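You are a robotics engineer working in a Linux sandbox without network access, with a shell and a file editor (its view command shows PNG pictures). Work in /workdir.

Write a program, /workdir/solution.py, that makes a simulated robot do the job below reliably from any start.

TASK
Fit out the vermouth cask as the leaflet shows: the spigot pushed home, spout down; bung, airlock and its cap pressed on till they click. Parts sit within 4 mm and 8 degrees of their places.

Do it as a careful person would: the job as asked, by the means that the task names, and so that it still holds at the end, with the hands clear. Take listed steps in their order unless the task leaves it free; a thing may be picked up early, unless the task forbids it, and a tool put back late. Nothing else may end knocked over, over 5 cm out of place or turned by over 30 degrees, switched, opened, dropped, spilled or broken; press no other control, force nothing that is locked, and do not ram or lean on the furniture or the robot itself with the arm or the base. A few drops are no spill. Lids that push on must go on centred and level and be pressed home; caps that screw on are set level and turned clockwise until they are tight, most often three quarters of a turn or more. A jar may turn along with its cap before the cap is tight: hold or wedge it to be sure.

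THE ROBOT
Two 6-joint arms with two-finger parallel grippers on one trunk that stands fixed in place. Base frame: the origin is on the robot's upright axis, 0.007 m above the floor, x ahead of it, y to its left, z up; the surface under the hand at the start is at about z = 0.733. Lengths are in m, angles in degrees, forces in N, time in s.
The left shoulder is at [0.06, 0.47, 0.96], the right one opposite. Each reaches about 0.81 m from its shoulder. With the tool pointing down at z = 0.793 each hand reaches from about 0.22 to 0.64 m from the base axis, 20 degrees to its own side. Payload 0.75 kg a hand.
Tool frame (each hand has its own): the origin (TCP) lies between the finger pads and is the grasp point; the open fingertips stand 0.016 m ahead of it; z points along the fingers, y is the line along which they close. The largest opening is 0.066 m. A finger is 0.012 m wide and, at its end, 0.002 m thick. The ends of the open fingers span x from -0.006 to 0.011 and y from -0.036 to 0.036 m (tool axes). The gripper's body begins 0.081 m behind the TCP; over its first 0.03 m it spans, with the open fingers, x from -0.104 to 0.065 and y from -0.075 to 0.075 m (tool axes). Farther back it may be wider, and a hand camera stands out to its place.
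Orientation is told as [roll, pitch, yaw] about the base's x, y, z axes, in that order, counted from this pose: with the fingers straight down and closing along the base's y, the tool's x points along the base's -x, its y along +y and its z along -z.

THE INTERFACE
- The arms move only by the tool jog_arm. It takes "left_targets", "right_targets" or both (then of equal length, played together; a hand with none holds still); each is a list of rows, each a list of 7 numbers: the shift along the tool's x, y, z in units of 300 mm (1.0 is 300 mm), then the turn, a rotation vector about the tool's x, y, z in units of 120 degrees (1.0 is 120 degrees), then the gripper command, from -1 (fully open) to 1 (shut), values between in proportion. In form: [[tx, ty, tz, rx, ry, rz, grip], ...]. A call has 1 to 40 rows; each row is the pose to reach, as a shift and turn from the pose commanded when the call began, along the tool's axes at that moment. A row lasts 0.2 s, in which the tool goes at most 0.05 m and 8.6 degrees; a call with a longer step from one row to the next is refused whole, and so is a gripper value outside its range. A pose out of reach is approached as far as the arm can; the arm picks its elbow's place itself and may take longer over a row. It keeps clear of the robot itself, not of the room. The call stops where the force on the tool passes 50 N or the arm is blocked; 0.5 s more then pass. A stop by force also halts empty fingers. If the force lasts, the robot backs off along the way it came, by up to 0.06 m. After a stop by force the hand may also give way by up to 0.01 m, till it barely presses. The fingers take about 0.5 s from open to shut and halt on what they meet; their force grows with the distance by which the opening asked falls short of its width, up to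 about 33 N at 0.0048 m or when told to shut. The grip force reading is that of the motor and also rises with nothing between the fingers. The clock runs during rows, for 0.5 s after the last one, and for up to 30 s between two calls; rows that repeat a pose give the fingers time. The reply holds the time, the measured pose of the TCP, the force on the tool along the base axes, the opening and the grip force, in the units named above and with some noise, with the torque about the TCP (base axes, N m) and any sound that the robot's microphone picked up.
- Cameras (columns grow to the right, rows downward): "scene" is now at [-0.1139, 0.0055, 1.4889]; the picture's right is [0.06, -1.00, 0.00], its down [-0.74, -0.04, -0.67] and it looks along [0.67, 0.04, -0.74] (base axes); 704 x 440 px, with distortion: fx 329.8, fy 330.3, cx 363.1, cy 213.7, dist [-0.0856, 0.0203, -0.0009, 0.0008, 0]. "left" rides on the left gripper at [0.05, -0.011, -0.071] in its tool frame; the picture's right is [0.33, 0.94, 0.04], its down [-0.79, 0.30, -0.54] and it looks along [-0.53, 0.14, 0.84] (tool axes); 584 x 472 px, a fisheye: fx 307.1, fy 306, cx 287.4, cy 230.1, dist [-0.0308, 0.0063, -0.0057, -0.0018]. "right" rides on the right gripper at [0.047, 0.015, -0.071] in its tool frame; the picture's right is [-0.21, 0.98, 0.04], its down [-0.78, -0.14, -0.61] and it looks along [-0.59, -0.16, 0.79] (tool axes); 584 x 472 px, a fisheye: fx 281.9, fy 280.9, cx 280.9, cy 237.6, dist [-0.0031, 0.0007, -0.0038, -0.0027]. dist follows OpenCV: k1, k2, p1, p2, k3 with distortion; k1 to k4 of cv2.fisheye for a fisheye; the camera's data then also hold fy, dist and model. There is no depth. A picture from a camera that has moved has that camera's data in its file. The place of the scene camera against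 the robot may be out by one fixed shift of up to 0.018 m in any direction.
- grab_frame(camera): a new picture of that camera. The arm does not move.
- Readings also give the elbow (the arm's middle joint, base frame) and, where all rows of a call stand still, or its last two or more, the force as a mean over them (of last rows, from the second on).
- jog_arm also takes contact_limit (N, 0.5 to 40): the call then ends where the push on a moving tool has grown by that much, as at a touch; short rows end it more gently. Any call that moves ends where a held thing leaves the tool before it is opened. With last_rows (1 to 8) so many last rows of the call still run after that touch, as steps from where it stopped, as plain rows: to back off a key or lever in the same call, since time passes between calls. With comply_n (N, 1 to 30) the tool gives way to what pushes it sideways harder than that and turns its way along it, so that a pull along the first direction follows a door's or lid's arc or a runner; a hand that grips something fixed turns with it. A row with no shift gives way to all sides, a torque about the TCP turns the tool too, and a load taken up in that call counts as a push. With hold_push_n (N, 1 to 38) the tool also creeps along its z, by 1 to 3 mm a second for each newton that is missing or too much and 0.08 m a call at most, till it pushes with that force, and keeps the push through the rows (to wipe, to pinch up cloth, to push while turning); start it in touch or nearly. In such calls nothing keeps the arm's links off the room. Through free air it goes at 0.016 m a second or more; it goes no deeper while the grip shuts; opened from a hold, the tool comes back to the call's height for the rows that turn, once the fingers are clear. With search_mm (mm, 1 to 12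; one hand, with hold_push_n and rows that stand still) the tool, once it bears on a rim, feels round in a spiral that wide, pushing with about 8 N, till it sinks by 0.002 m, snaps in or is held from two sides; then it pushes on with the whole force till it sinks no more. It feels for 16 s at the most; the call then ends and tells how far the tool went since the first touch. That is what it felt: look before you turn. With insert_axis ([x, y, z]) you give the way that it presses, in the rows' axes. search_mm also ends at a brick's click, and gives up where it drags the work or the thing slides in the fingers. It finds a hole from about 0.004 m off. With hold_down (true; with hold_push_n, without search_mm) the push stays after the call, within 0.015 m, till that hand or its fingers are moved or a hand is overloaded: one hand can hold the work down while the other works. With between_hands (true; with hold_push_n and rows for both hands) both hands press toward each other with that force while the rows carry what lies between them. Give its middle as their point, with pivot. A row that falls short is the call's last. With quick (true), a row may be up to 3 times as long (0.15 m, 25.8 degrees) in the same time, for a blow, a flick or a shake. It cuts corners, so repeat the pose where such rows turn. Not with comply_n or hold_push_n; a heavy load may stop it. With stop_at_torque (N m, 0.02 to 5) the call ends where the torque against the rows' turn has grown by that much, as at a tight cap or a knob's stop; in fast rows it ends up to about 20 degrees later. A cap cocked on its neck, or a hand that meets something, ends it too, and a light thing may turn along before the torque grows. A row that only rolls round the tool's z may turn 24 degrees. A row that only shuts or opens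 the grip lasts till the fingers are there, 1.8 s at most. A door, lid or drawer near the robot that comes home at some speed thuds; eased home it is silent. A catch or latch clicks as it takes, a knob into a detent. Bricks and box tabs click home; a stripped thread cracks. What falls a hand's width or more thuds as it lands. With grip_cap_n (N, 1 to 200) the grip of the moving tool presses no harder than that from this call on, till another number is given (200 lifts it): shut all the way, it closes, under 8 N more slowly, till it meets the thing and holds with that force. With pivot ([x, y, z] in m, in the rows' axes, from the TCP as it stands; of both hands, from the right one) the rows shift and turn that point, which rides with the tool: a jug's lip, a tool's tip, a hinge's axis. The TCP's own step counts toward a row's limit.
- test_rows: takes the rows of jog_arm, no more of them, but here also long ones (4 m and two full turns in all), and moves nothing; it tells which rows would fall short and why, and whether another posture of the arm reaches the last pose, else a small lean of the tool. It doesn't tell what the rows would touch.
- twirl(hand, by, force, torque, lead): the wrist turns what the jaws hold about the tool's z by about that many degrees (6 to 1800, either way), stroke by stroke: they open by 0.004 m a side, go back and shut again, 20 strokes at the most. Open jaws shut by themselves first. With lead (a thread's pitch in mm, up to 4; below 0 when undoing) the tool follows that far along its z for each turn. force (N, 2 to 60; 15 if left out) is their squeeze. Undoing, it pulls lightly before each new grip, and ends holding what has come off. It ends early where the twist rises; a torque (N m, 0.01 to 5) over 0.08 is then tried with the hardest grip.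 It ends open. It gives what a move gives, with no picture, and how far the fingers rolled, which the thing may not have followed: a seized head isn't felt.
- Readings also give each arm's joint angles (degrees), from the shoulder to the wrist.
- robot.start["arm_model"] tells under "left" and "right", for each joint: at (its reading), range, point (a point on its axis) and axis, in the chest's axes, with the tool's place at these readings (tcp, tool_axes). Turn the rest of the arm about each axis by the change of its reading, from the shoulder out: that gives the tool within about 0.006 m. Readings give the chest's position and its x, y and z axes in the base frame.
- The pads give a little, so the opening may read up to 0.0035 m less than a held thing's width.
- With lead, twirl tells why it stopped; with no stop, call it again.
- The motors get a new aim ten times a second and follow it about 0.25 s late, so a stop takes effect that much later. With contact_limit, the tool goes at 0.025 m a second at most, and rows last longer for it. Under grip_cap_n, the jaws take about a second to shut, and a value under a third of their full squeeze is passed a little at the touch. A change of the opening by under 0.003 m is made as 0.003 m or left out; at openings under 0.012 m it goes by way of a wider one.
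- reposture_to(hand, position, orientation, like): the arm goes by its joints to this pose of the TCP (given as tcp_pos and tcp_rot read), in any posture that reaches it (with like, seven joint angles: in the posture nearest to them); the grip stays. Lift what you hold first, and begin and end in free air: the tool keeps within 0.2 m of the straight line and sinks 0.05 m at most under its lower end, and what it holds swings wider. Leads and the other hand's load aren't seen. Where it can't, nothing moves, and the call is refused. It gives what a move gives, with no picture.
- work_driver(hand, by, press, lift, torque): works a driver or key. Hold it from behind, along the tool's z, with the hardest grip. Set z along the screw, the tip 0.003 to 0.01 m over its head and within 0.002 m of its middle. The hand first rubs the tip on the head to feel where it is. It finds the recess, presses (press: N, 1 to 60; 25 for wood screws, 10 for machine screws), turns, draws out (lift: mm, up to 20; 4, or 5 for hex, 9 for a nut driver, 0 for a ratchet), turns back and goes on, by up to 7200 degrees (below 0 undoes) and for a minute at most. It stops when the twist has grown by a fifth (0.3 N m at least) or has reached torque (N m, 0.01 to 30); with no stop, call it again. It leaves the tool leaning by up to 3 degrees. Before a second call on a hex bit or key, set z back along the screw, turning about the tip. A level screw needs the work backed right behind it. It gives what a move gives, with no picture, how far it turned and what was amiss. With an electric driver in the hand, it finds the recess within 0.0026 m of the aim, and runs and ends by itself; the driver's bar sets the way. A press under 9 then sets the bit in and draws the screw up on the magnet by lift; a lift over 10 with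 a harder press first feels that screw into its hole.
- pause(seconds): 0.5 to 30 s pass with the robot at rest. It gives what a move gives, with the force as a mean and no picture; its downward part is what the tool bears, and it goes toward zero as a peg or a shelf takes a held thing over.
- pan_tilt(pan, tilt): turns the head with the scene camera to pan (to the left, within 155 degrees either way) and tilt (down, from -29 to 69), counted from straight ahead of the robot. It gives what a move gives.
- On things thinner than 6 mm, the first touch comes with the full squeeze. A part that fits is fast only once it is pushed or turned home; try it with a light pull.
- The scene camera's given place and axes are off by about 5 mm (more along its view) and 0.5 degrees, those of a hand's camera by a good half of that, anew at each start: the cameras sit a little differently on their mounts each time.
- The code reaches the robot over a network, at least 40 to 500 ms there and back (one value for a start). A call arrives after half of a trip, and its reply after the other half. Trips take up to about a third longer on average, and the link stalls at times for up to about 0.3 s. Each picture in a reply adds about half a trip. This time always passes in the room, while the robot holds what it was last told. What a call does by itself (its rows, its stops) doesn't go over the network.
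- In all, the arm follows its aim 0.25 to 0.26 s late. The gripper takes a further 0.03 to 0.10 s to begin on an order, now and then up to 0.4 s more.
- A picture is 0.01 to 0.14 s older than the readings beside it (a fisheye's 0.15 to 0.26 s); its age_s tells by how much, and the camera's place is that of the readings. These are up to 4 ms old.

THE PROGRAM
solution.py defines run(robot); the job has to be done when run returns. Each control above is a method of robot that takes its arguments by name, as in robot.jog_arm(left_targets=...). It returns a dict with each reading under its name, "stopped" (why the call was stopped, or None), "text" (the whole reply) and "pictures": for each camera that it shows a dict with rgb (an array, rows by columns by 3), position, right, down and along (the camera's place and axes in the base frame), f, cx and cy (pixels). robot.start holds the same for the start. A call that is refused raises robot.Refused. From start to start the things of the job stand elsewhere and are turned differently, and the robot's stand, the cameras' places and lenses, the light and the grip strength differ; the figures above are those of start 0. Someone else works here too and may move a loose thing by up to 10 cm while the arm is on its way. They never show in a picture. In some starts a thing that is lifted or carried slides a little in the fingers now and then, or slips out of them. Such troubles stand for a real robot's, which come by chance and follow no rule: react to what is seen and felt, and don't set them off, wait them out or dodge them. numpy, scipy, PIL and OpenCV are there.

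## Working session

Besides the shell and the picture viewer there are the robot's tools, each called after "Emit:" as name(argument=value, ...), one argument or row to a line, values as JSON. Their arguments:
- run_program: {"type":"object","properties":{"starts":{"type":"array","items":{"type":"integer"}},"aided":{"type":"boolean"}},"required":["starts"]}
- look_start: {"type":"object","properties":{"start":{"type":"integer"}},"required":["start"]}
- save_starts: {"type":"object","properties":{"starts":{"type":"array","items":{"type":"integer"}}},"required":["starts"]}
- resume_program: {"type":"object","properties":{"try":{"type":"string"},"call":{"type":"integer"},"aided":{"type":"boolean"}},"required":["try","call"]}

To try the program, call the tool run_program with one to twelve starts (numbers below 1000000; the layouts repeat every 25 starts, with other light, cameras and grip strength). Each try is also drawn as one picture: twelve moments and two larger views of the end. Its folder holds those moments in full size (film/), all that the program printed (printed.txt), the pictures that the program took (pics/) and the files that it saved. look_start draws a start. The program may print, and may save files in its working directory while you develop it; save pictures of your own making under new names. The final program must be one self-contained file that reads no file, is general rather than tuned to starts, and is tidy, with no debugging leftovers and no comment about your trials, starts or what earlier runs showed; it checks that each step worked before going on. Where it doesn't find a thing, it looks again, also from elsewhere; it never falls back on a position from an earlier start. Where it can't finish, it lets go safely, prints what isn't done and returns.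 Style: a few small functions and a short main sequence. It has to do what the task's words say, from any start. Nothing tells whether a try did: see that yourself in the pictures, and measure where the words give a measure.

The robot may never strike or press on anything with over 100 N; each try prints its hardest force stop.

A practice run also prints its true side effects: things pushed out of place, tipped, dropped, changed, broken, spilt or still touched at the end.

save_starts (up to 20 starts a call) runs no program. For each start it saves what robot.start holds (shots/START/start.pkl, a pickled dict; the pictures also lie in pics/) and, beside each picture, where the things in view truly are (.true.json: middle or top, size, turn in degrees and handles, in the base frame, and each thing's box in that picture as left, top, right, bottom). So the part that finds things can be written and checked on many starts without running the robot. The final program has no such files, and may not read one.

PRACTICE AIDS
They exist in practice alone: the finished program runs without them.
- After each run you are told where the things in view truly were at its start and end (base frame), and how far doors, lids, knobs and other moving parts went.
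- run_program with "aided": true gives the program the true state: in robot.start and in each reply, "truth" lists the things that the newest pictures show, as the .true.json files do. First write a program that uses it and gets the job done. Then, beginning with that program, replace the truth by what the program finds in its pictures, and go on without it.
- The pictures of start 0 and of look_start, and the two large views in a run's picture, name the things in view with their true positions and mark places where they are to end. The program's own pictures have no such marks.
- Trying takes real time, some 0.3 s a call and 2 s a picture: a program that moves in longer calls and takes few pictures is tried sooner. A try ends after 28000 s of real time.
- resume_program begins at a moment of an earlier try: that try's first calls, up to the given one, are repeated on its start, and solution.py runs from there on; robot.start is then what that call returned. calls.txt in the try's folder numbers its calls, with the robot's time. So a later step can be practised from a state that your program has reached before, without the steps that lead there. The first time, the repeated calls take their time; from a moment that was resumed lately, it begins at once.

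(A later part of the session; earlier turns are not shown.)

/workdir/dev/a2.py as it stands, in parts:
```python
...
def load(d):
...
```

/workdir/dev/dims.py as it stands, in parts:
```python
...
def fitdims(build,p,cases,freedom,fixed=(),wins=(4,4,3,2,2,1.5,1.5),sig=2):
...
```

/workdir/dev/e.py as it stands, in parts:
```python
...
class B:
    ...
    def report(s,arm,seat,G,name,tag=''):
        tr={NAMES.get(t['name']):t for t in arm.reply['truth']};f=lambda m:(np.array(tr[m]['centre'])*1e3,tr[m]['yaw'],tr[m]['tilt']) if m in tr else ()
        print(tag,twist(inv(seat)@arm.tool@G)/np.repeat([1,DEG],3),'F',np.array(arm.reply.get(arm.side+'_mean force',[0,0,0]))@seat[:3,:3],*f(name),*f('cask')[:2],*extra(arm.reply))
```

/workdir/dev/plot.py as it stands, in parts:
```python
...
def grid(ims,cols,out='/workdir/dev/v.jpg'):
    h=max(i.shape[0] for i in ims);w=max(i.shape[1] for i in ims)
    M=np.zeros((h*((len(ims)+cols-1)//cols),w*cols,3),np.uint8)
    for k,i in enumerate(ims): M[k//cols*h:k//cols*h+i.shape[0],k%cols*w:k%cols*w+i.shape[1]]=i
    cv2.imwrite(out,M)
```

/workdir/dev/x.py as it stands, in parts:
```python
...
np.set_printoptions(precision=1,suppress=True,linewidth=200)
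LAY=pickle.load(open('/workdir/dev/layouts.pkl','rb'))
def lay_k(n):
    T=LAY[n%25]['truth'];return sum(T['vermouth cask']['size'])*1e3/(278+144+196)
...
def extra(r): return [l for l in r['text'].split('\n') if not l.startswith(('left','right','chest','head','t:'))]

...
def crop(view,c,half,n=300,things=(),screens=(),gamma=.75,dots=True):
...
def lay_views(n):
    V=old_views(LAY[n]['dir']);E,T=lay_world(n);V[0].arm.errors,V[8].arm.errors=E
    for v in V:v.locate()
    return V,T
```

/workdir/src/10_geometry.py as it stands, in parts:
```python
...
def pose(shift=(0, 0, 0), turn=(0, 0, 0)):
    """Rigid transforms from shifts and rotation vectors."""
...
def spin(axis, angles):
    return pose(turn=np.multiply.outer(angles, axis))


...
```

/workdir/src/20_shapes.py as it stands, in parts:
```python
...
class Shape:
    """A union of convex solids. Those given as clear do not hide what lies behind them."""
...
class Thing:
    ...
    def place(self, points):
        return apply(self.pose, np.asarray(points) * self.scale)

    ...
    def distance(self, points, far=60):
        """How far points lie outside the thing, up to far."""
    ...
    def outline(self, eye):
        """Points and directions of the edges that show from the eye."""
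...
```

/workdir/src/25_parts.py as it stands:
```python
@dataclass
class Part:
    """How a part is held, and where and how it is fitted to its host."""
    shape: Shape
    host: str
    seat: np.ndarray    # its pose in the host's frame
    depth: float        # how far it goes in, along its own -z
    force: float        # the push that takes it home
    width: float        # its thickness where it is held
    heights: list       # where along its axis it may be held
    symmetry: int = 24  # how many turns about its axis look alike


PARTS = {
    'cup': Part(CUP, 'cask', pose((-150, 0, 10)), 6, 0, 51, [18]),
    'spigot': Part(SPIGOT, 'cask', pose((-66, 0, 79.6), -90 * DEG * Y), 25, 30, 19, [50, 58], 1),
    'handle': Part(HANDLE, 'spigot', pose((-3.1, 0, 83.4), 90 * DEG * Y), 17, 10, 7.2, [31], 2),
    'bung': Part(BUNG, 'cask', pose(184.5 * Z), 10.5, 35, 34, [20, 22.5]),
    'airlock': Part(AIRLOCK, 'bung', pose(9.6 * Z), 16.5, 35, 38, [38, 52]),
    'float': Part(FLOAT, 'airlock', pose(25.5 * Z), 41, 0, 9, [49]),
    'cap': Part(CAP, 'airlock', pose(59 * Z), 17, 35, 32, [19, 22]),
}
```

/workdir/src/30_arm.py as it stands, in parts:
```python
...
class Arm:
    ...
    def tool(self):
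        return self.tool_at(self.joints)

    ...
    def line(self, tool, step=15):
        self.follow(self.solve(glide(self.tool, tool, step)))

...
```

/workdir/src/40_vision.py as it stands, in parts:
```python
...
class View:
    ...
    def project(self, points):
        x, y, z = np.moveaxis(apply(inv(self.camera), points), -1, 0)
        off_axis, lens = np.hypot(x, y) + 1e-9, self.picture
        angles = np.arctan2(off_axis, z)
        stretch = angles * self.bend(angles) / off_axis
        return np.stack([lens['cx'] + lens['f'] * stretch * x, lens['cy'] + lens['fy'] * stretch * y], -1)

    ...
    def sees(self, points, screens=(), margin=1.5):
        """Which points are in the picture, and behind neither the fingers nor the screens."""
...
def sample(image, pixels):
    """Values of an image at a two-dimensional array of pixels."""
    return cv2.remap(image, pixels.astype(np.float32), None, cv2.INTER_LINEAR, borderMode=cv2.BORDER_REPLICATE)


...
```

Emit:
resume_program(
  try="011_start114",
  call=35,
  aided=true,
)

```text
start 114: the program crashed; ended at 146 s after 44 calls; force stops 1, the hardest at 50 N; side effects: vc cask is still touched; vc tap is still touched; picture: runs/024_start114/film.png
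truly, at the start (base frame, m): vermouth cask middle [0.347, 0.046, 0.837], turned 180.0 degrees; wooden spigot middle [0.381, 0.343, 0.756], turned 165.0 degrees; spigot handle middle [0.32, -0.237, 0.763], turned 3.0 degrees; copper drip cup middle [0.273, 0.309, 0.756], turned 9.0 degrees; airlock float middle [0.613, -0.064, 0.768], turned -93.0 degrees; bored bung middle [0.202, -0.276, 0.756], turned -91.0 degrees; airlock body middle [0.498, -0.016, 0.762], turned -50.0 degrees; airlock cap middle [0.295, -0.307, 0.756], turned -60.0 degrees; fittings block middle [0.419, -0.267, 0.782], turned -151.0 degrees; tap rest middle [0.486, 0.225, 0.763], turned -90.0 degrees; leaflet middle [0.684, 0.194, 0.873], turned -99.0 degrees
truly, at the end (base frame, m): vermouth cask middle [0.336, 0.039, 0.837], turned 178.0 degrees; wooden spigot middle [0.339, 0.105, 0.812], turned 178.0 degrees; spigot handle middle [0.32, -0.237, 0.763], turned 3.0 degrees; copper drip cup middle [0.273, 0.309, 0.756], turned 9.0 degrees; airlock float middle [0.613, -0.064, 0.768], turned -93.0 degrees; bored bung middle [0.202, -0.276, 0.756], turned -91.0 degrees; airlock cap middle [0.295, -0.307, 0.756], turned -60.0 degrees; tap rest middle [0.486, 0.225, 0.763], turned -90.0 degrees; fittings block middle [0.419, -0.267, 0.782], turned -151.0 degrees; leaflet middle [0.684, 0.194, 0.873], turned -99.0 degrees
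0.8139713577979527 [-0.1 -0.2  3.1 -0.5 -1.8 40.1]
2 [-0.2 -0.3  2.6 -0.4  0.2 -0.1] F [ 4.6 -6.  11.3] [348. 113. 813.] 179.0 1 [347.  46. 837.] 180.0
1.4088101161179036 [ 43.5  26.1 107.4 106.   45.1  47.6] [-61.3  22.  117.1  62.8  27.3 -20.8]
36.0
0 [ 0.  -0.1  1.6 -0.3  0.1 -0.1] F [ 3.2 -5.7 12. ] [348. 113. 813.] 179.0 1 [347.  46. 837.] 180.0
4 [ 0.1 -0.5  0.9 -0.3  0.   0.1] F [ 4.6 -1.5 20.3] [348. 112. 813.] 179.0 0 [347.  46. 837.] 180.0
8 [-0.8 -1.6  0.4 -0.4  0.2 -0. ] F [ 6.4  2.9 27.6] [348. 111. 812.] 180.0 0 [347.  46. 837.] 180.0
12 [ 0.6 -9.  -8.9 -1.6 -0.6 -0.2] F [ 6.8  7.5 28.4] [341. 107. 813.] 178.0 1 [340.  42. 838.] 178.0
16 [  1.6 -11.9 -12.4  -1.6  -1.6   0.4] F [ 6.2  8.5 36. ] [339. 105. 812.] 178.0 0 [336.  39. 837.] 178.0
Traceback (most recent call last):
  File "solution.py", line 20, in run
    push(F)
    ~~~~^^^
  File "solution.py", line 18, in push
    play({L:list(np.linspace(L.aim,a,4)[1:])+[a]*2,R:list(np.linspace(R.aim,r,4)[1:])+[r]*2});b.report(L,seat,G,"spigot",F);print("" if "left_mean force" in L.reply else L.reply["text"][:300],end="")
    ~~~~^^^^^^^^^^^^^^^^^^^^^^^^^^^^^^^^^^^^^^^^^^^^^^^^^^^^^^^^^^^^^^^^^^^^^^^^^^^^^^^^^^^^^
  File "/workdir/src/30_arm.py", line 178, in play
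    raise Setback(reply['stopped'])
x.Setback: stopped in row 5 (left hand): the force on the tool passed its limit at 50 N (the readings are from after the stop); the commanded pose is now the measured one
```

```bash
cd /workdir; tail -3 runs/024_start114/calls.txt; cp solution.py dev/exp_brace.py; cat > solution.py <<'E'
import sys;sys.path.insert(0,'/workdir/dev')
from e import *
def run(robot):
    print(extra(robot.start))
    b=B(robot,114);L,R=b.arms;L.grip=R.grip=0
    _,_,q,qr,G,seat=pickle.load(open('../024_start114/st.pkl','rb'))
    seat=L.tool@G;at=lambda h:seat@pose(h*Z)@inv(G);b.report(L,seat,G,'spigot',0)
    for h in(3,6,12): L.line(at(h),2);b.report(L,seat,G,'spigot',h)
E
```

```text
77 142.2 s jog_arm
78 143.9 s jog_arm
79 145.5 s jog_arm
```

Emit:
resume_program(
  try="024_start114",
  call=79,
  aided=true,
)

```text
start 114: the program ran to its end; ended at 152 s after 7 calls; force stops 1, the hardest at 50 N; side effects: vc cask is still touched; vc tap is still touched; picture: runs/025_start114/film.png
truly, at the start (base frame, m): vermouth cask middle [0.347, 0.046, 0.837], turned 180.0 degrees; wooden spigot middle [0.381, 0.343, 0.756], turned 165.0 degrees; spigot handle middle [0.32, -0.237, 0.763], turned 3.0 degrees; copper drip cup middle [0.273, 0.309, 0.756], turned 9.0 degrees; airlock float middle [0.613, -0.064, 0.768], turned -93.0 degrees; bored bung middle [0.202, -0.276, 0.756], turned -91.0 degrees; airlock body middle [0.498, -0.016, 0.762], turned -50.0 degrees; airlock cap middle [0.295, -0.307, 0.756], turned -60.0 degrees; fittings block middle [0.419, -0.267, 0.782], turned -151.0 degrees; tap rest middle [0.486, 0.225, 0.763], turned -90.0 degrees; leaflet middle [0.684, 0.194, 0.873], turned -99.0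 degrees
truly, at the end (base frame, m): vermouth cask middle [0.336, 0.039, 0.837], turned 178.0 degrees; wooden spigot middle [0.339, 0.116, 0.812], turned 178.0 degrees; spigot handle middle [0.32, -0.237, 0.763], turned 3.0 degrees; copper drip cup middle [0.273, 0.309, 0.756], turned 9.0 degrees; airlock float middle [0.613, -0.064, 0.768], turned -93.0 degrees; bored bung middle [0.202, -0.276, 0.756], turned -91.0 degrees; airlock body middle [0.498, -0.016, 0.762], turned -50.0 degrees; airlock cap middle [0.295, -0.307, 0.756], turned -60.0 degrees; tap rest middle [0.486, 0.225, 0.763], turned -90.0 degrees; fittings block middle [0.419, -0.267, 0.782], turned -151.0 degrees; leaflet middle [0.684, 0.194, 0.873], turned -99.0 degrees
['stops so far: 1, the hardest at 50 N', 'stopped in row 5 (left hand): the force on the tool passed its limit at 50 N (the readings are from after the stop); the commanded pose is now the measured one']
0 [ 0. -0. -0. -0.  0.  0.] F [0. 0. 0.] [339. 105. 812.] 178.0 0 [336.  39. 837.] 178.0 stops so far: 1, the hardest at 50 N
3 [-0.   0.1  2.9  0.1 -0.1  0.2] F [ -9.4   5.9 -12.9] [339. 108. 812.] 178.0 0 [336.  39. 837.] 178.0 stops so far: 1, the hardest at 50 N
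6 [-0.3 -0.1  5.7 -0.1 -0.   0.2] F [ -8.    6.  -13.7] [339. 111. 812.] 178.0 0 [336.  39. 837.] 178.0 stops so far: 1, the hardest at 50 N
12 [ 0.1  0.2 11.3  0.1 -0.1  0.2] F [ -7.8   6.2 -13.3] [339. 116. 812.] 178.0 0 [336.  39. 837.] 178.0 stops so far: 1, the hardest at 50 N
```

```bash
cd /workdir
sed -i 's/pose((-66, 0, 79.6), -90 \* DEG \* Y), 25, 30/pose((-67.2, 0, 79.6), -90 * DEG * Y), 25, 3/' src/25_parts.py
cd dev; cat > c5.py <<'E'
from x import *
for n in sorted(LAY):
    T=LAY[n]['truth'];k=lay_k(n);l=T['leaflet']
    print(n,'%.3f'%k,np.array(l['size'])*1e3,np.array(l['centre'])*1e3,l['yaw'],l['tilt'],np.array(l['foot_top_z'])*1e3,'rest',np.array(T['tap rest']['size'])*1e3/k,T['tap rest']['tilt'],'block',np.array(T['fittings block']['size'])*1e3/k,T['fittings block']['tilt'])
E
python c5.py; cat plot.py; cat truths.py
```

```text
0 0.953 [424. 195. 268.] [769.  71. 867.] -109.0 0 [ 733. 1001.] rest [119.6  50.4  40.9] 0 block [170.   79.7  22. ] 0
1 0.939 [406. 186. 256.] [657. 129. 870.] -100.0 0 [742. 998.] rest [120.4  50.1  41.6] 0 block [170.5  79.9  22.4] 90
import cv2,numpy as np
COL=[(255,0,0),(0,0,255),(0,160,0),(200,0,200),(0,160,200),(0,0,0),(200,200,0)]
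def panel(series,title='',w=440,h=330,line=False):
    im=np.full((h,w,3),255,np.uint8);X=np.concatenate([s[0] for s in series]);Y=np.concatenate([s[1] for s in series])
    x0,x1,y0,y1=X.min(),X.max()+1e-9,Y.min(),Y.max()+1e-9
    f=lambda x,y:(int(50+(x-x0)/(x1-x0)*(w-65)),int(h-25-(y-y0)/(y1-y0)*(h-45)))
    for k in np.linspace(0,1,5):
        x=x0+k*(x1-x0);y=y0+k*(y1-y0);cv2.line(im,f(x,y0),f(x,y1),(220,)*3);cv2.line(im,f(x0,y),f(x1,y),(220,)*3)
        cv2.putText(im,'%.3g'%x,(f(x,y0)[0]-20,h-8),0,.4,(0,0,0));cv2.putText(im,'%.3g'%y,(0,f(x0,y)[1]+4),0,.4,(0,0,0))
    for k,(xs,ys) in enumerate(series):
        for x,y in zip(xs,ys): cv2.circle(im,f(x,y),2,COL[k%7],-1)
        if line: cv2.polylines(im,[np.array([f(x,y) for x,y in zip(xs,ys)])],False,COL[k%7])
    cv2.putText(im,title,(60,14),0,.5,(0,0,0));return im
def grid(ims,cols,out='/workdir/dev/v.jpg'):
    h=max(i.shape[0] for i in ims);w=max(i.shape[1] for i in ims)
    M=np.zeros((h*((len(ims)+cols-1)//cols),w*cols,3),np.uint8)
    for k,i in enumerate(ims): M[k//cols*h:k//cols*h+i.shape[0],k%cols*w:k%cols*w+i.shape[1]]=i
    cv2.imwrite(out,M)
from x import *
out={}
for n,L in sorted(LAY.items()):
    V=old_views(L['dir'],False)[:16];arms=[V[0].arm,V[8].arm];k=lay_k(n);calibrate(arms,V,np.geomspace(.08,.004,12))
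    C0=lay_cask(L['truth']['vermouth cask'],k);c=Thing('cask',CASK,C0,1);fit(c,V,[],(10,10,10,0,0,5,.05));calibrate(arms,V,np.geomspace(.006,.003,6),c);s=fit(c,V,[],(1,1,1,0,0,1),passes=FINE)
    k=c.scale;off=c.pose[:3,3]-C0[:3,3];P={'cask':c.pose};msg='%d k=%.3f %.3f %s %.2f'%(n,k,lay_k(n),off,s)
    for tn,tr in L['truth'].items():
        m=NAMES[tn];ce=np.array(tr['centre'])*1e3+off
        if m=='leaflet': P[m]=pose([*ce[:2],c.pose[2,3]],tr['yaw']*DEG*Z)
        if m in P: continue
        S=shape_of(m);best=(-1,None);lie=tr['tilt']>45
        if m=='block': R=[spin(Z,a*DEG)@spin(X,90*DEG*(45<tr['tilt']<135)) for a in(0,90)]
        elif m=='spigot': R=[spin(Z,a*DEG)@spin(Y,90*DEG)@spin(Z,r*DEG) for a in(0,180) for r in(90,-90)]
        elif m=='airlock': R=[spin(Z,a*DEG)@spin(Y,90*DEG) for a in(0,180)]
        elif m in('handle','rest'): R=[spin(Z,a*DEG) for a in(0,90)]
        else: R=[np.eye(4)]
        for r in R:
            t=Thing(m,S,pose(ce,tr['yaw']*DEG*Z)@r@pose(-k*S.middle),k);w=8*(m=='spigot');s=fit(t,V,[c],(3,3,2,w,w,3),pose(ce),passes=[(0,4),(0,2)])
            if s>best[0]: best=(s,t)
        P[m]=best[1].pose;msg+=' %s%.2f'%(m[:3],best[0])+('(%d)'%tr['tilt'] if tr['tilt']%90 or m=='rest' and tr['tilt'] else '')
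    print(msg,flush=True);out[n]=([a.errors for a in arms],k,P)
pickle.dump(out,open('dev/truths.pkl','wb'))Traceback (most recent call last):
  File "/workdir/dev/c5.py", line 4, in <module>
    print(n,'%.3f'%k,np.array(l['size'])*1e3,np.array(l['centre'])*1e3,l['yaw'],l['tilt'],np.array(l['foot_top_z'])*1e3,'rest',np.array(T['tap rest']['size'])*1e3/k,T['tap rest']['tilt'],'block',np.array(T['fittings block']['size'])*1e3/k,T['fittings block']['tilt'])
                                                                                                   ~^^^^^^^^^^^^^^
KeyError: 'foot_top_z'
```

```bash
cd /workdir/dev; sed -i "s/,np.array(l\['foot_top_z'\])\*1e3//" c5.py; python c5.py
```

```text
0 0.953 [424. 195. 268.] [769.  71. 867.] -109.0 0 rest [119.6  50.4  40.9] 0 block [170.   79.7  22. ] 0
1 0.939 [406. 186. 256.] [657. 129. 870.] -100.0 0 rest [120.4  50.1  41.6] 0 block [170.5  79.9  22.4] 90
2 0.974 [420. 190. 260.] [645. 235. 870.] -100 0 rest [120.1  50.3  41.1] 0 block [174.5  82.1  22.6] 0
3 0.960 [403. 185. 255.] [728. 265. 861.] -101.0 0 rest [119.8  50.   40.6] 0 block [169.9  80.2  21.9] 0
4 0.950 [406. 186. 256.] [601. 286. 868.] -81.0 0 rest [120.   49.5  41.1] 0 block [169.5  80.   22.1] 0
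5 0.945 [405. 186. 256.] [553. 363. 878.] -81.0 0 rest [119.6  49.7  41.3] 0 block [170.4  80.4  22.2] 0
6 1.053 [449. 206. 283.] [638. 294. 874.] -87.0 0 rest [119.6  50.3  40.8] 0 block [169.9  79.7  21.8] 0
7 1.058 [397. 182. 251.] [662. 213. 856.] -93.0 0 rest [120.   50.1  40.6] 0 block [170.1  80.3  21.7] 180
8 1.073 [414. 190. 262.] [687. 300. 866.] -85.0 0 rest [120.2  50.3  41. ] 0 block [169.6  80.2  22.4] 0
9 1.008 [411. 188. 260.] [727. 228. 867.] -104.0 0 rest [120.   49.6  40.7] 0 block [169.6  80.3  21.8] 0
10 1.006 [430. 197. 272.] [818. 156. 877.] -106.0 0 rest [120.2  49.7  40.7] 0 block [169.9  80.5  21.9] 0
11 0.982 [431. 198. 273.] [524. 431. 873.] -58.0 0 rest [120.1  49.9  40.7] 0 block [170.   80.4  22.4] 0
12 1.011 [396. 182. 250.] [654. 221. 863.] -92.0 0 rest [119.6  50.4  41.5] 0 block [170.1  80.1  21.8] 0
13 1.037 [398. 182. 251.] [675. 387. 862.] -77.0 0 rest [120.5  50.1  41.5] 0 block [169.7  80.   22.2] 0
14 0.953 [409. 188. 259.] [684. 194. 873.] -99.0 0 rest [120.7  50.4  40.9] 0 block [170.   79.7  22. ] 90
15 0.953 [445. 204. 281.] [678. 387. 880.] -78.0 0 rest [119.6  50.4  40.9] 0 block [170.   79.7  22. ] 0
17 1.076 [447. 205. 282.] [712. 257. 887.] -86.0 0 rest [119.9  50.2  40.9] 0 block [170.1  79.9  22.3] 180
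18 1.011 [451. 207. 285.] [703. 114. 882.] -105.0 0 rest [119.6  50.4  41.5] 0 block [170.1  80.1  21.8] 0
19 0.994 [447. 205. 282.] [602. 309. 877.] -80.0 0 rest [119.8  50.3  41.3] 0 block [170.1  79.5  22.1] 0
20 1.050 [390. 179. 246.] [690. 168. 858.] -98.0 0 rest [120.   49.5  40.9] 0 block [169.5  80.   21.9] 0
21 1.008 [454. 208. 287.] [628. 376. 885.] -81.0 0 rest [120.   49.6  40.7] 0 block [170.6  80.3  21.8] 90
22 1.015 [453. 208. 286.] [808. 277. 889.] -97.0 0 rest [120.2  50.3  41.4] 0 block [169.5  79.8  21.7] 0
23 0.956 [402. 184. 254.] [723. 211. 871.] -85.0 0 rest [120.3  50.2  40.8] 0 block [169.4  79.5  22. ] 0
24 0.945 [397. 182. 251.] [688. 191. 870.] -93.0 0 rest [119.6  49.7  41.3] 0 block [170.4  80.4  22.2] 90
```

```bash
cd /workdir/dev; cat > c5.py <<'E'
from x import *
ims=[]
for n,ids in((11,(3,4,5)),(4,(1,4,12))):
    V,T=lay_views(n);t=T['leaflet']
    for i in ids:
        v=V[i];im=v.picture['rgb'][...,::-1].copy();P,_=t.outline(v.eye)
        for p in v.project(P): cv2.circle(im,tuple(np.int32(p)),1,(0,255,0),-1)
        ims.append(im)
grid(ims,3)
E
python c5.py; cat dims.py
```

```text
from x import *
def mixing(solids):
    I=[];o=0
    for corners in solids:
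        hull=ConvexHull(corners);radius=norm(corners-corners.mean(0),axis=1).max()
        for face,corner in np.argwhere(hull.neighbors>np.arange(len(hull.neighbors))[:,None]):
            n=hull.equations[[face,hull.neighbors[face,corner]],:3];a,b=np.delete(hull.simplices[face],corner)
            if n[0]@n[1]<.9999:
                c=int(norm(corners[a]-corners[b])/max(3,radius/9))+1;I+=[(a+o,b+o,(k+.5)/c) for k in range(c)]
        o+=len(corners)
    I=np.array(I);return I[:,0].astype(int),I[:,1].astype(int),I[:,2:]
from scipy.spatial import cKDTree
def fitdims(build,p,cases,freedom,fixed=(),wins=(4,4,3,2,2,1.5,1.5),sig=2):
    keys=[k for k in p if k not in fixed];K=len(keys)
    for win in wins:
        so,cl=build(**p);S=Shape(*so,clear=cl);a,b,w=mixing([*so,*cl]);tree=cKDTree(S.edges[0])
        dV=np.stack([np.concatenate(sum(map(list,build(**{**p,k:p[k]+1})),[]))-S.corners for k in keys],-1);dP=dV[a]*(1-w[...,None])+dV[b]*w[...,None]
        n=K+7*len(cases);H=np.zeros((n,n));g=np.zeros(n)
        for ci,(t,views,scr) in enumerate(cases):
            t.shape=S;idx=np.r_[:K,K+7*ci:K+7*ci+7]
            for v in views:
                c,sl=scan_edges(t,v,scr,pose(t.pose[:3,3]))
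                if not len(c): continue
                P,_=t.outline(v.eye);P=P[v.sees(P,scr)];j=tree.query(t.local(P))[1]
                J=np.c_[np.einsum('ni,nik->nk',sl[:,:3]@t.pose[:3,:3],dP[j]),sl]
                be,he,af=c[:,:-2],c[:,1:-1],c[:,2:];st=he**2/(1+he**2)*he**.25*(he>=np.maximum(be,af));pl=SCAN[1:-1]+np.clip((af-be)/(4*he-2*(be+af)+1e-6),-.5,.5)
                li=st/(1+(pl/win)**2)**2;bb=li.argmax(1);r=np.arange(len(c));W=J.T*li[r,bb]/win**2
                H[np.ix_(idx,idx)]+=W@J;g[idx]+=W@pl[r,bb]
        pr=np.r_[[sig]*K,np.tile(np.array(freedom)*[1,1,1,DEG,DEG,DEG,1]+1e-7,len(cases))];Hi=inv(H+np.diag(pr**-2.));d=Hi@g
        for k,e in zip(keys,d): p[k]+=e
        for (t,_,_),s in zip(cases,d[K:].reshape(-1,7)): A=pose(t.pose[:3,3]);t.pose=A@pose(s[:3],s[3:6])@inv(A)@t.pose;t.scale*=1+s[6]
    print(' '.join('%s=%.1f%s'%(k,p[k],'?' if s>.3 else '') for k,s in zip(keys,np.sqrt(np.diag(Hi)))))
```

View /workdir/dev/v.jpg

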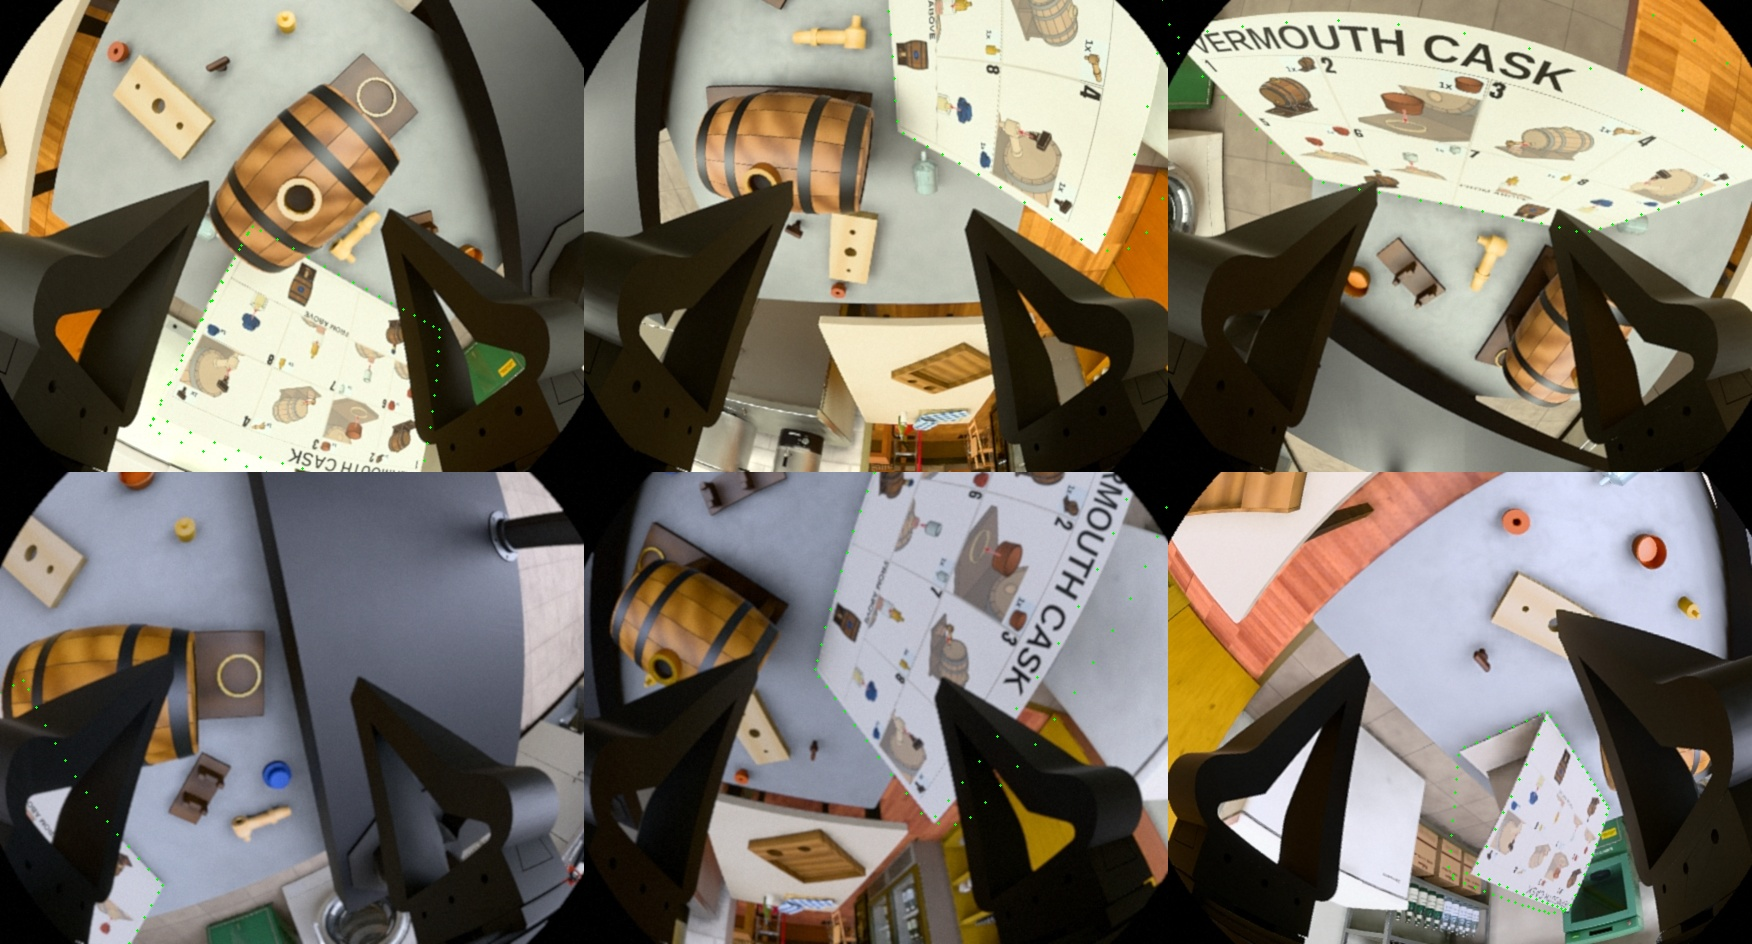

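```bash
cd /workdir/dev; cat > c6.py <<'E'
from x import *
GX,GY=np.arange(150,790,2.),np.arange(-560,640,2.)
PL=np.stack(np.meshgrid(GX,GY,[0],indexing='ij'),-1)[:,:,0]
S={}
for n in sorted(LAY):
    if n in(5,):continue
    V,T=lay_views(n);z=T['cask'].pose[2,3];rng=np.random.default_rng(0)
    for v in V[:16]:
        im=v.picture['rgb'].astype(np.float32)
        P=np.c_[rng.uniform(220,600,600),rng.uniform(-330,450,600),np.full(600,z)];P=P[v.sees(P,[t for m,t in T.items() if m!='table'])]
        if len(P)<30: continue
        c=sample(im,v.project(P)[None])[0];ref=np.median(c,0);S.setdefault('table',[]).append((n,np.log((c+3)/(ref+3))[:60]));S.setdefault('ref',[]).append((n,ref[None]))
        for m in(*PARTS,'block','rest','cask'):
            t=T[m]
            if (m,n) in(('spigot',1),('spigot',9),('spigot',22),('airlock',6)):continue
            P=t.place(rng.uniform(t.shape.corners.min(0),t.shape.corners.max(0),(200,3)));P=P[t.distance(P)<-2.5][:30]
            P=P[v.sees(P,[o for k,o in T.items() if k not in('table',m)])]
            if len(P): S.setdefault(m,[]).append((n,np.log((sample(im,v.project(P)[None])[0]+3)/(ref+3))))
pickle.dump(S,open('col.pkl','wb'))
E
python c6.py; cat > c7.py <<'E'
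from x import *
S=pickle.load(open('col.pkl','rb'));np.set_printoptions(precision=2)
print(np.percentile(np.concatenate([c for n,c in S.pop('ref')]),[1,10,50,90,99],axis=0).T)
ims=[]
for m,L in S.items():
    c=np.concatenate([c for n,c in L]);f=np.c_[c[:,0]-c[:,1],c[:,1]-c[:,2],c[:,0]]
    print(m,np.median(f,0),f.std(0))
    im=np.full((200,400,3),255,np.uint8)
    for o,(a,b) in((0,(f[:,0],f[:,1])),(200,(f[:,0]+f[:,1]*.5,f[:,2]+1))):
        H=np.histogram2d(-b,a,200,[(-2.5,1.5),(-1.5,2.5)])[0];im[:,o:o+200]=(255-np.clip(np.log1p(H)*70,0,255))[...,None]
        for k in range(-1,3): cv2.line(im,(o+75+50*k,0),(o+75+50*k,199),(255,200,200));cv2.line(im,(o,125-50*k),(o+199,125-50*k),(255,200,200))
    cv2.rectangle(im,(0,0),(399,199),(0,0,255));cv2.putText(im,m,(5,15),0,.5,(0,0,255));ims.append(im)
grid(ims,3)
E
python c7.py
```

```text
[[131.97 150.78 192.95 227.29 254.55]
 [118.17 151.92 187.3  228.81 254.51]
 [117.54 147.38 176.83 220.87 249.34]]
table [ 0.  0. -0.] [0.07 0.22 0.23]
spigot [0.16 0.29 0.22] [0.06 0.14 0.17]
handle [ 0.36  0.39 -0.75] [0.14 0.43 0.41]
bung [0.74 0.44 0.05] [0.27 0.64 0.35]
airlock [-0.08  0.01  0.04] [0.03 0.04 0.15]
cap [-0.51 -0.43 -0.83] [0.41 0.13 0.75]
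rest [ 0.28  0.21 -0.57] [0.17 0.45 0.38]
cask [ 0.36  0.54 -0.17] [0.16 0.63 0.52]
cup [0.59 0.66 0.04] [0.32 0.77 0.32]
float [0.16 0.81 0.13] [0.08 0.89 0.24]
block [0.12 0.19 0.19] [0.07 0.2  0.27]
```

View /workdir/dev/v.jpg

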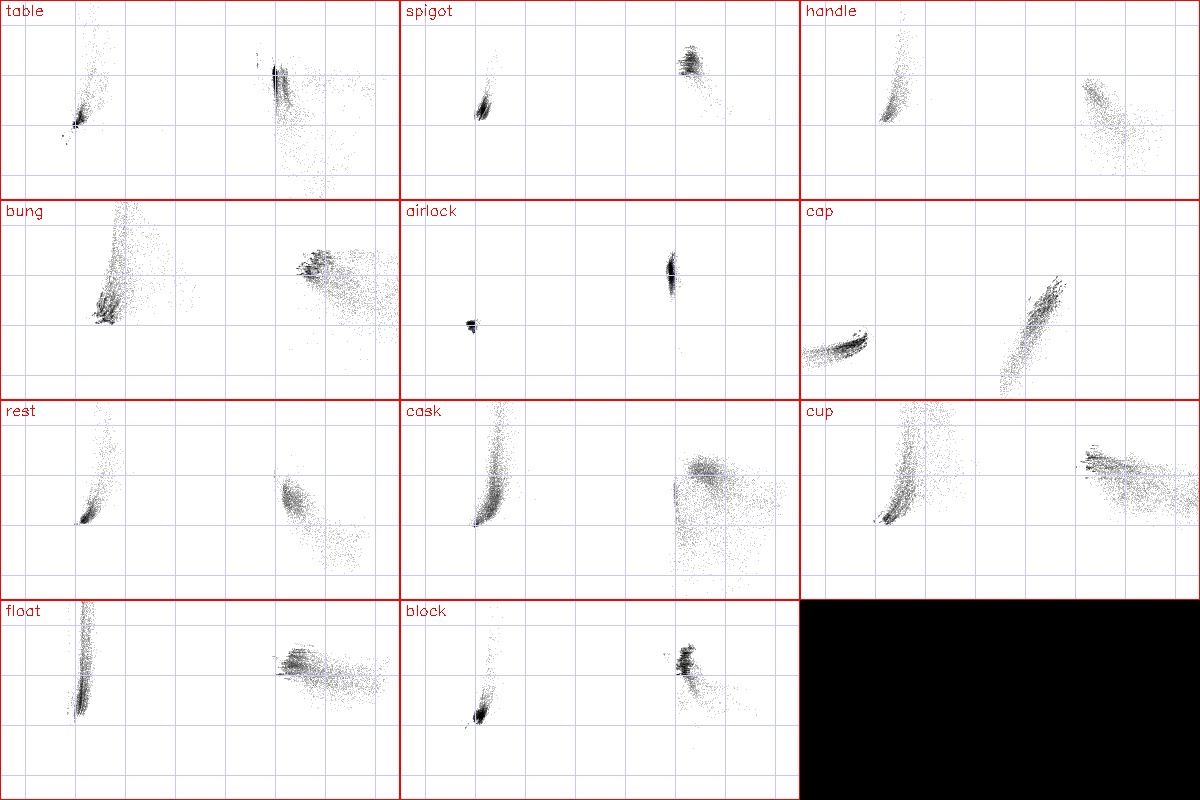

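```bash
cd /workdir/dev; cat > c7.py <<'E'
from x import *
S=pickle.load(open('col.pkl','rb'));np.set_printoptions(precision=2);S.pop('ref')
for m,L in S.items():
    c=np.exp(np.concatenate([c for n,c in L]));f=np.c_[c[:,0]-c[:,1],c[:,1]-c[:,2],c[:,0]]
    print(m,*np.percentile(f,[3,16,50,84,97],axis=0).T)
    if m=='table': print('shade',*np.percentile(f[(f[:,2]<.8)],[3,16,50,84,97],axis=0).T)
E
python c7.py
```

```text
table [-0.02 -0.01  0.    0.01  0.1 ] [-0.02 -0.01  0.    0.01  0.12] [0.57 0.89 1.   1.05 1.11]
shade [-0.01  0.    0.03  0.09  0.17] [-0.01  0.01  0.04  0.12  0.27] [0.13 0.4  0.67 0.77 0.79]
spigot [0.05 0.12 0.19 0.26 0.3 ] [0.13 0.19 0.27 0.36 0.45] [0.89 1.06 1.24 1.42 1.61]
handle [0.06 0.1  0.14 0.19 0.23] [0.03 0.06 0.1  0.14 0.19] [0.2  0.3  0.47 0.71 0.84]
bung [0.28 0.38 0.5  0.72 0.84] [0.03 0.08 0.16 0.27 0.46] [0.43 0.7  1.05 1.36 1.55]
airlock [-0.16 -0.12 -0.08 -0.05 -0.01] [-0.13 -0.02  0.01  0.04  0.06] [0.76 0.9  1.04 1.2  1.36]
cap [-0.41 -0.33 -0.25 -0.19 -0.14] [-0.58 -0.46 -0.35 -0.25 -0.18] [0.05 0.17 0.43 0.63 0.82]
rest [0.07 0.09 0.13 0.17 0.21] [0.02 0.04 0.08 0.12 0.17] [0.2  0.34 0.57 0.71 0.87]
cask [0.01 0.06 0.26 0.34 0.43] [-0.    0.06  0.22  0.38  0.53] [0.21 0.41 0.84 1.12 1.3 ]
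cup [0.19 0.28 0.41 0.55 0.64] [0.06 0.12 0.21 0.32 0.48] [0.5  0.65 1.04 1.33 1.5 ]
float [0.   0.1  0.16 0.23 0.3 ] [0.23 0.35 0.53 0.72 0.91] [0.69 0.89 1.14 1.4  1.61]
block [-0.01  0.07  0.13  0.19  0.25] [0.06 0.13 0.19 0.28 0.41] [0.64 0.98 1.21 1.53 1.7 ]
```

```bash
cd /workdir/dev; cat > c5.py <<'E'
from x import *
ims=[]
for n in(8,1,9,22):
    V,T=lay_views(n);t=T['rest'];o=[T['cask'],T['leaflet']]
    vs=sorted([v for v in V if v.sees(t.place(t.shape.corners),o).all()],key=lambda v:norm(v.eye-t.middle))[:5]
    ims+=[crop(v,t.middle,85,280,[t] if n==8 else []) for v in vs]
grid(ims,5)
E
python c5.py
```

```text
(no output)
```

View /workdir/dev/v.jpg

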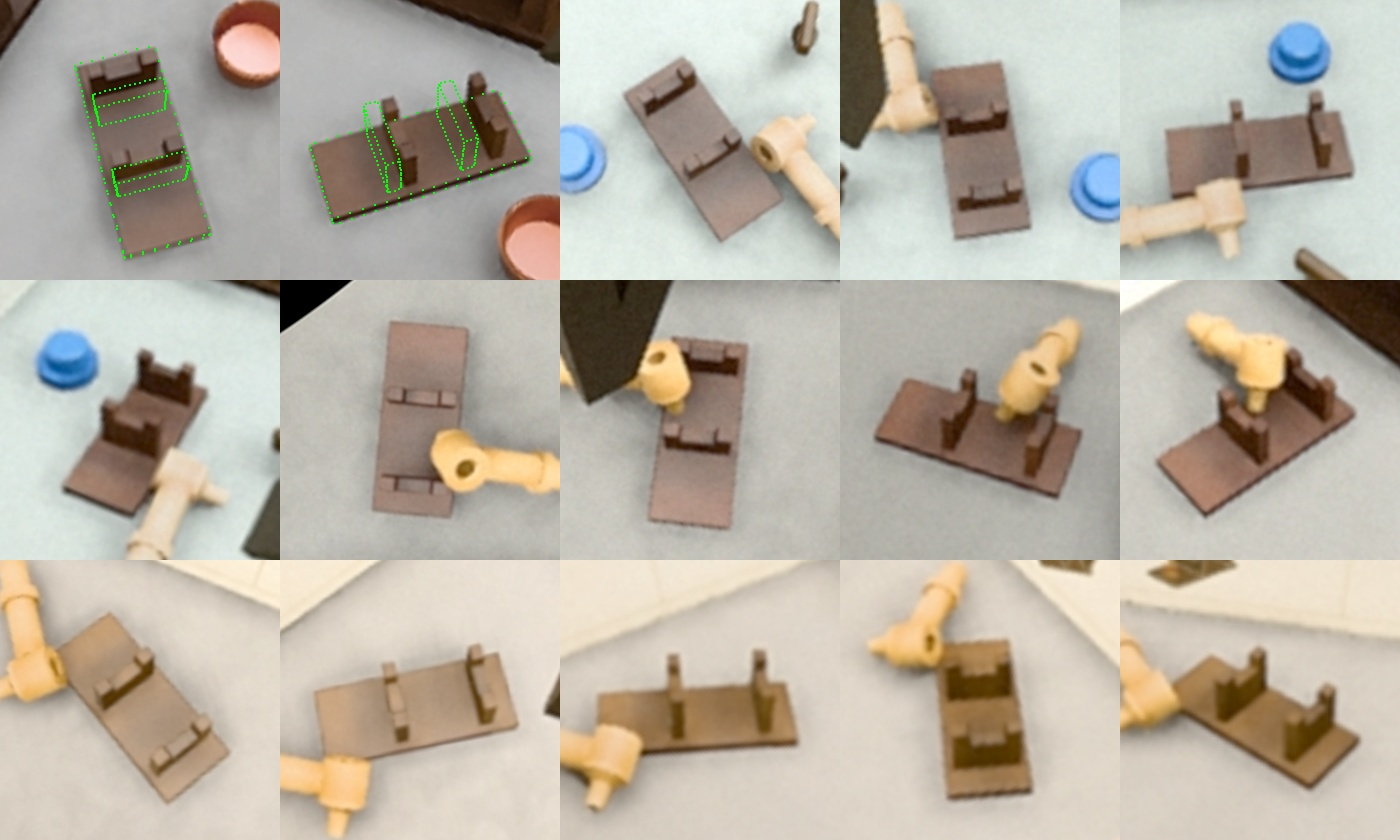

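```bash
cd /workdir/dev; cat > c5.py <<'E'
from dims import *
def rest(t,a,b,c,d,w,n,h,H): return [box((-60,60),(-25,25),(0,t))]+[box(x,y,z) for x in((a,b),(c,d)) for y,z in(((-w,w),(t,h)),((-w,-n),(t,H)),((n,w),(t,H)))],[]
p=dict(t=5,a=-14,b=-6,c=36,d=44,w=19,n=11,h=30,H=41);S=Shape(*rest(**p)[0]);cases=[];lc=[]
def leaf(w,y0,y1,z0,z1): return [np.r_[box((-w,w),(y0,y0+.2),[z0]),box((-w,w),(y1,y1+.2),[z1])]],[]
q=dict(w=212,y0=-97,y1=96,z0=1,z1=268)
for n in(8,1,9,22,3,12):
    V,T=lay_views(n);t=T['rest'];o=[T['cask'],T['leaflet']];c=[Thing('rest',S,t.pose@spin(Z,a),t.scale) for a in(0,np.pi)];s=[fit(x,V,o,(3,3,1,0,0,3),passes=FINE) for x in c];print(s);cases.append((c[np.argmax(s)],V,o))
    lc.append((Thing('leaflet',None,T['leaflet'].pose,LAY[n]['truth']['leaflet']['size'][0]/.424),V,[T['cask']]))
fitdims(rest,p,cases,(1,1,.5,0,0,1,0));print([fit(t,V,o,(1,1,1,0,0,1),passes=FINE) for t,V,o in cases])
fitdims(leaf,q,lc,(1,1,.1,0,0,1,0));print([fit(t,V,o,(1,1,1,0,0,1),passes=FINE) for t,V,o in lc])
E
python c5.py
```

```text
[np.float64(0.4734612421909319), np.float64(0.2297733816555802)]
[np.float64(0.595916180990273), np.float64(0.22761115951724034)]
[np.float64(0.5652124819500254), np.float64(0.2235297511404138)]
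[np.float64(0.5835620943097627), np.float64(0.24187106847907744)]
[np.float64(0.5504455496330442), np.float64(0.17475476205192753)]
[np.float64(0.560778822808775), np.float64(0.21195058071287134)]
t=7.3 a=-15.8 b=-8.2 c=36.3 d=43.9 w=19.9 n=11.1 h=31.2 H=40.3
[np.float64(0.6153495615310512), np.float64(0.6680444109353321), np.float64(0.636175744781317), np.float64(0.6468120259461175), np.float64(0.6063977181007905), np.float64(0.6384342532366287)]
w=212.0 y0=-96.6? y1=73.6? z0=4.8 z1=268.7
[np.float64(0.5187322861968506), np.float64(0.4441552828567304), np.float64(0.5363466295795936), np.float64(0.5582453563257552), np.float64(0.48400405631133164), np.float64(0.4571923050831157)]
```

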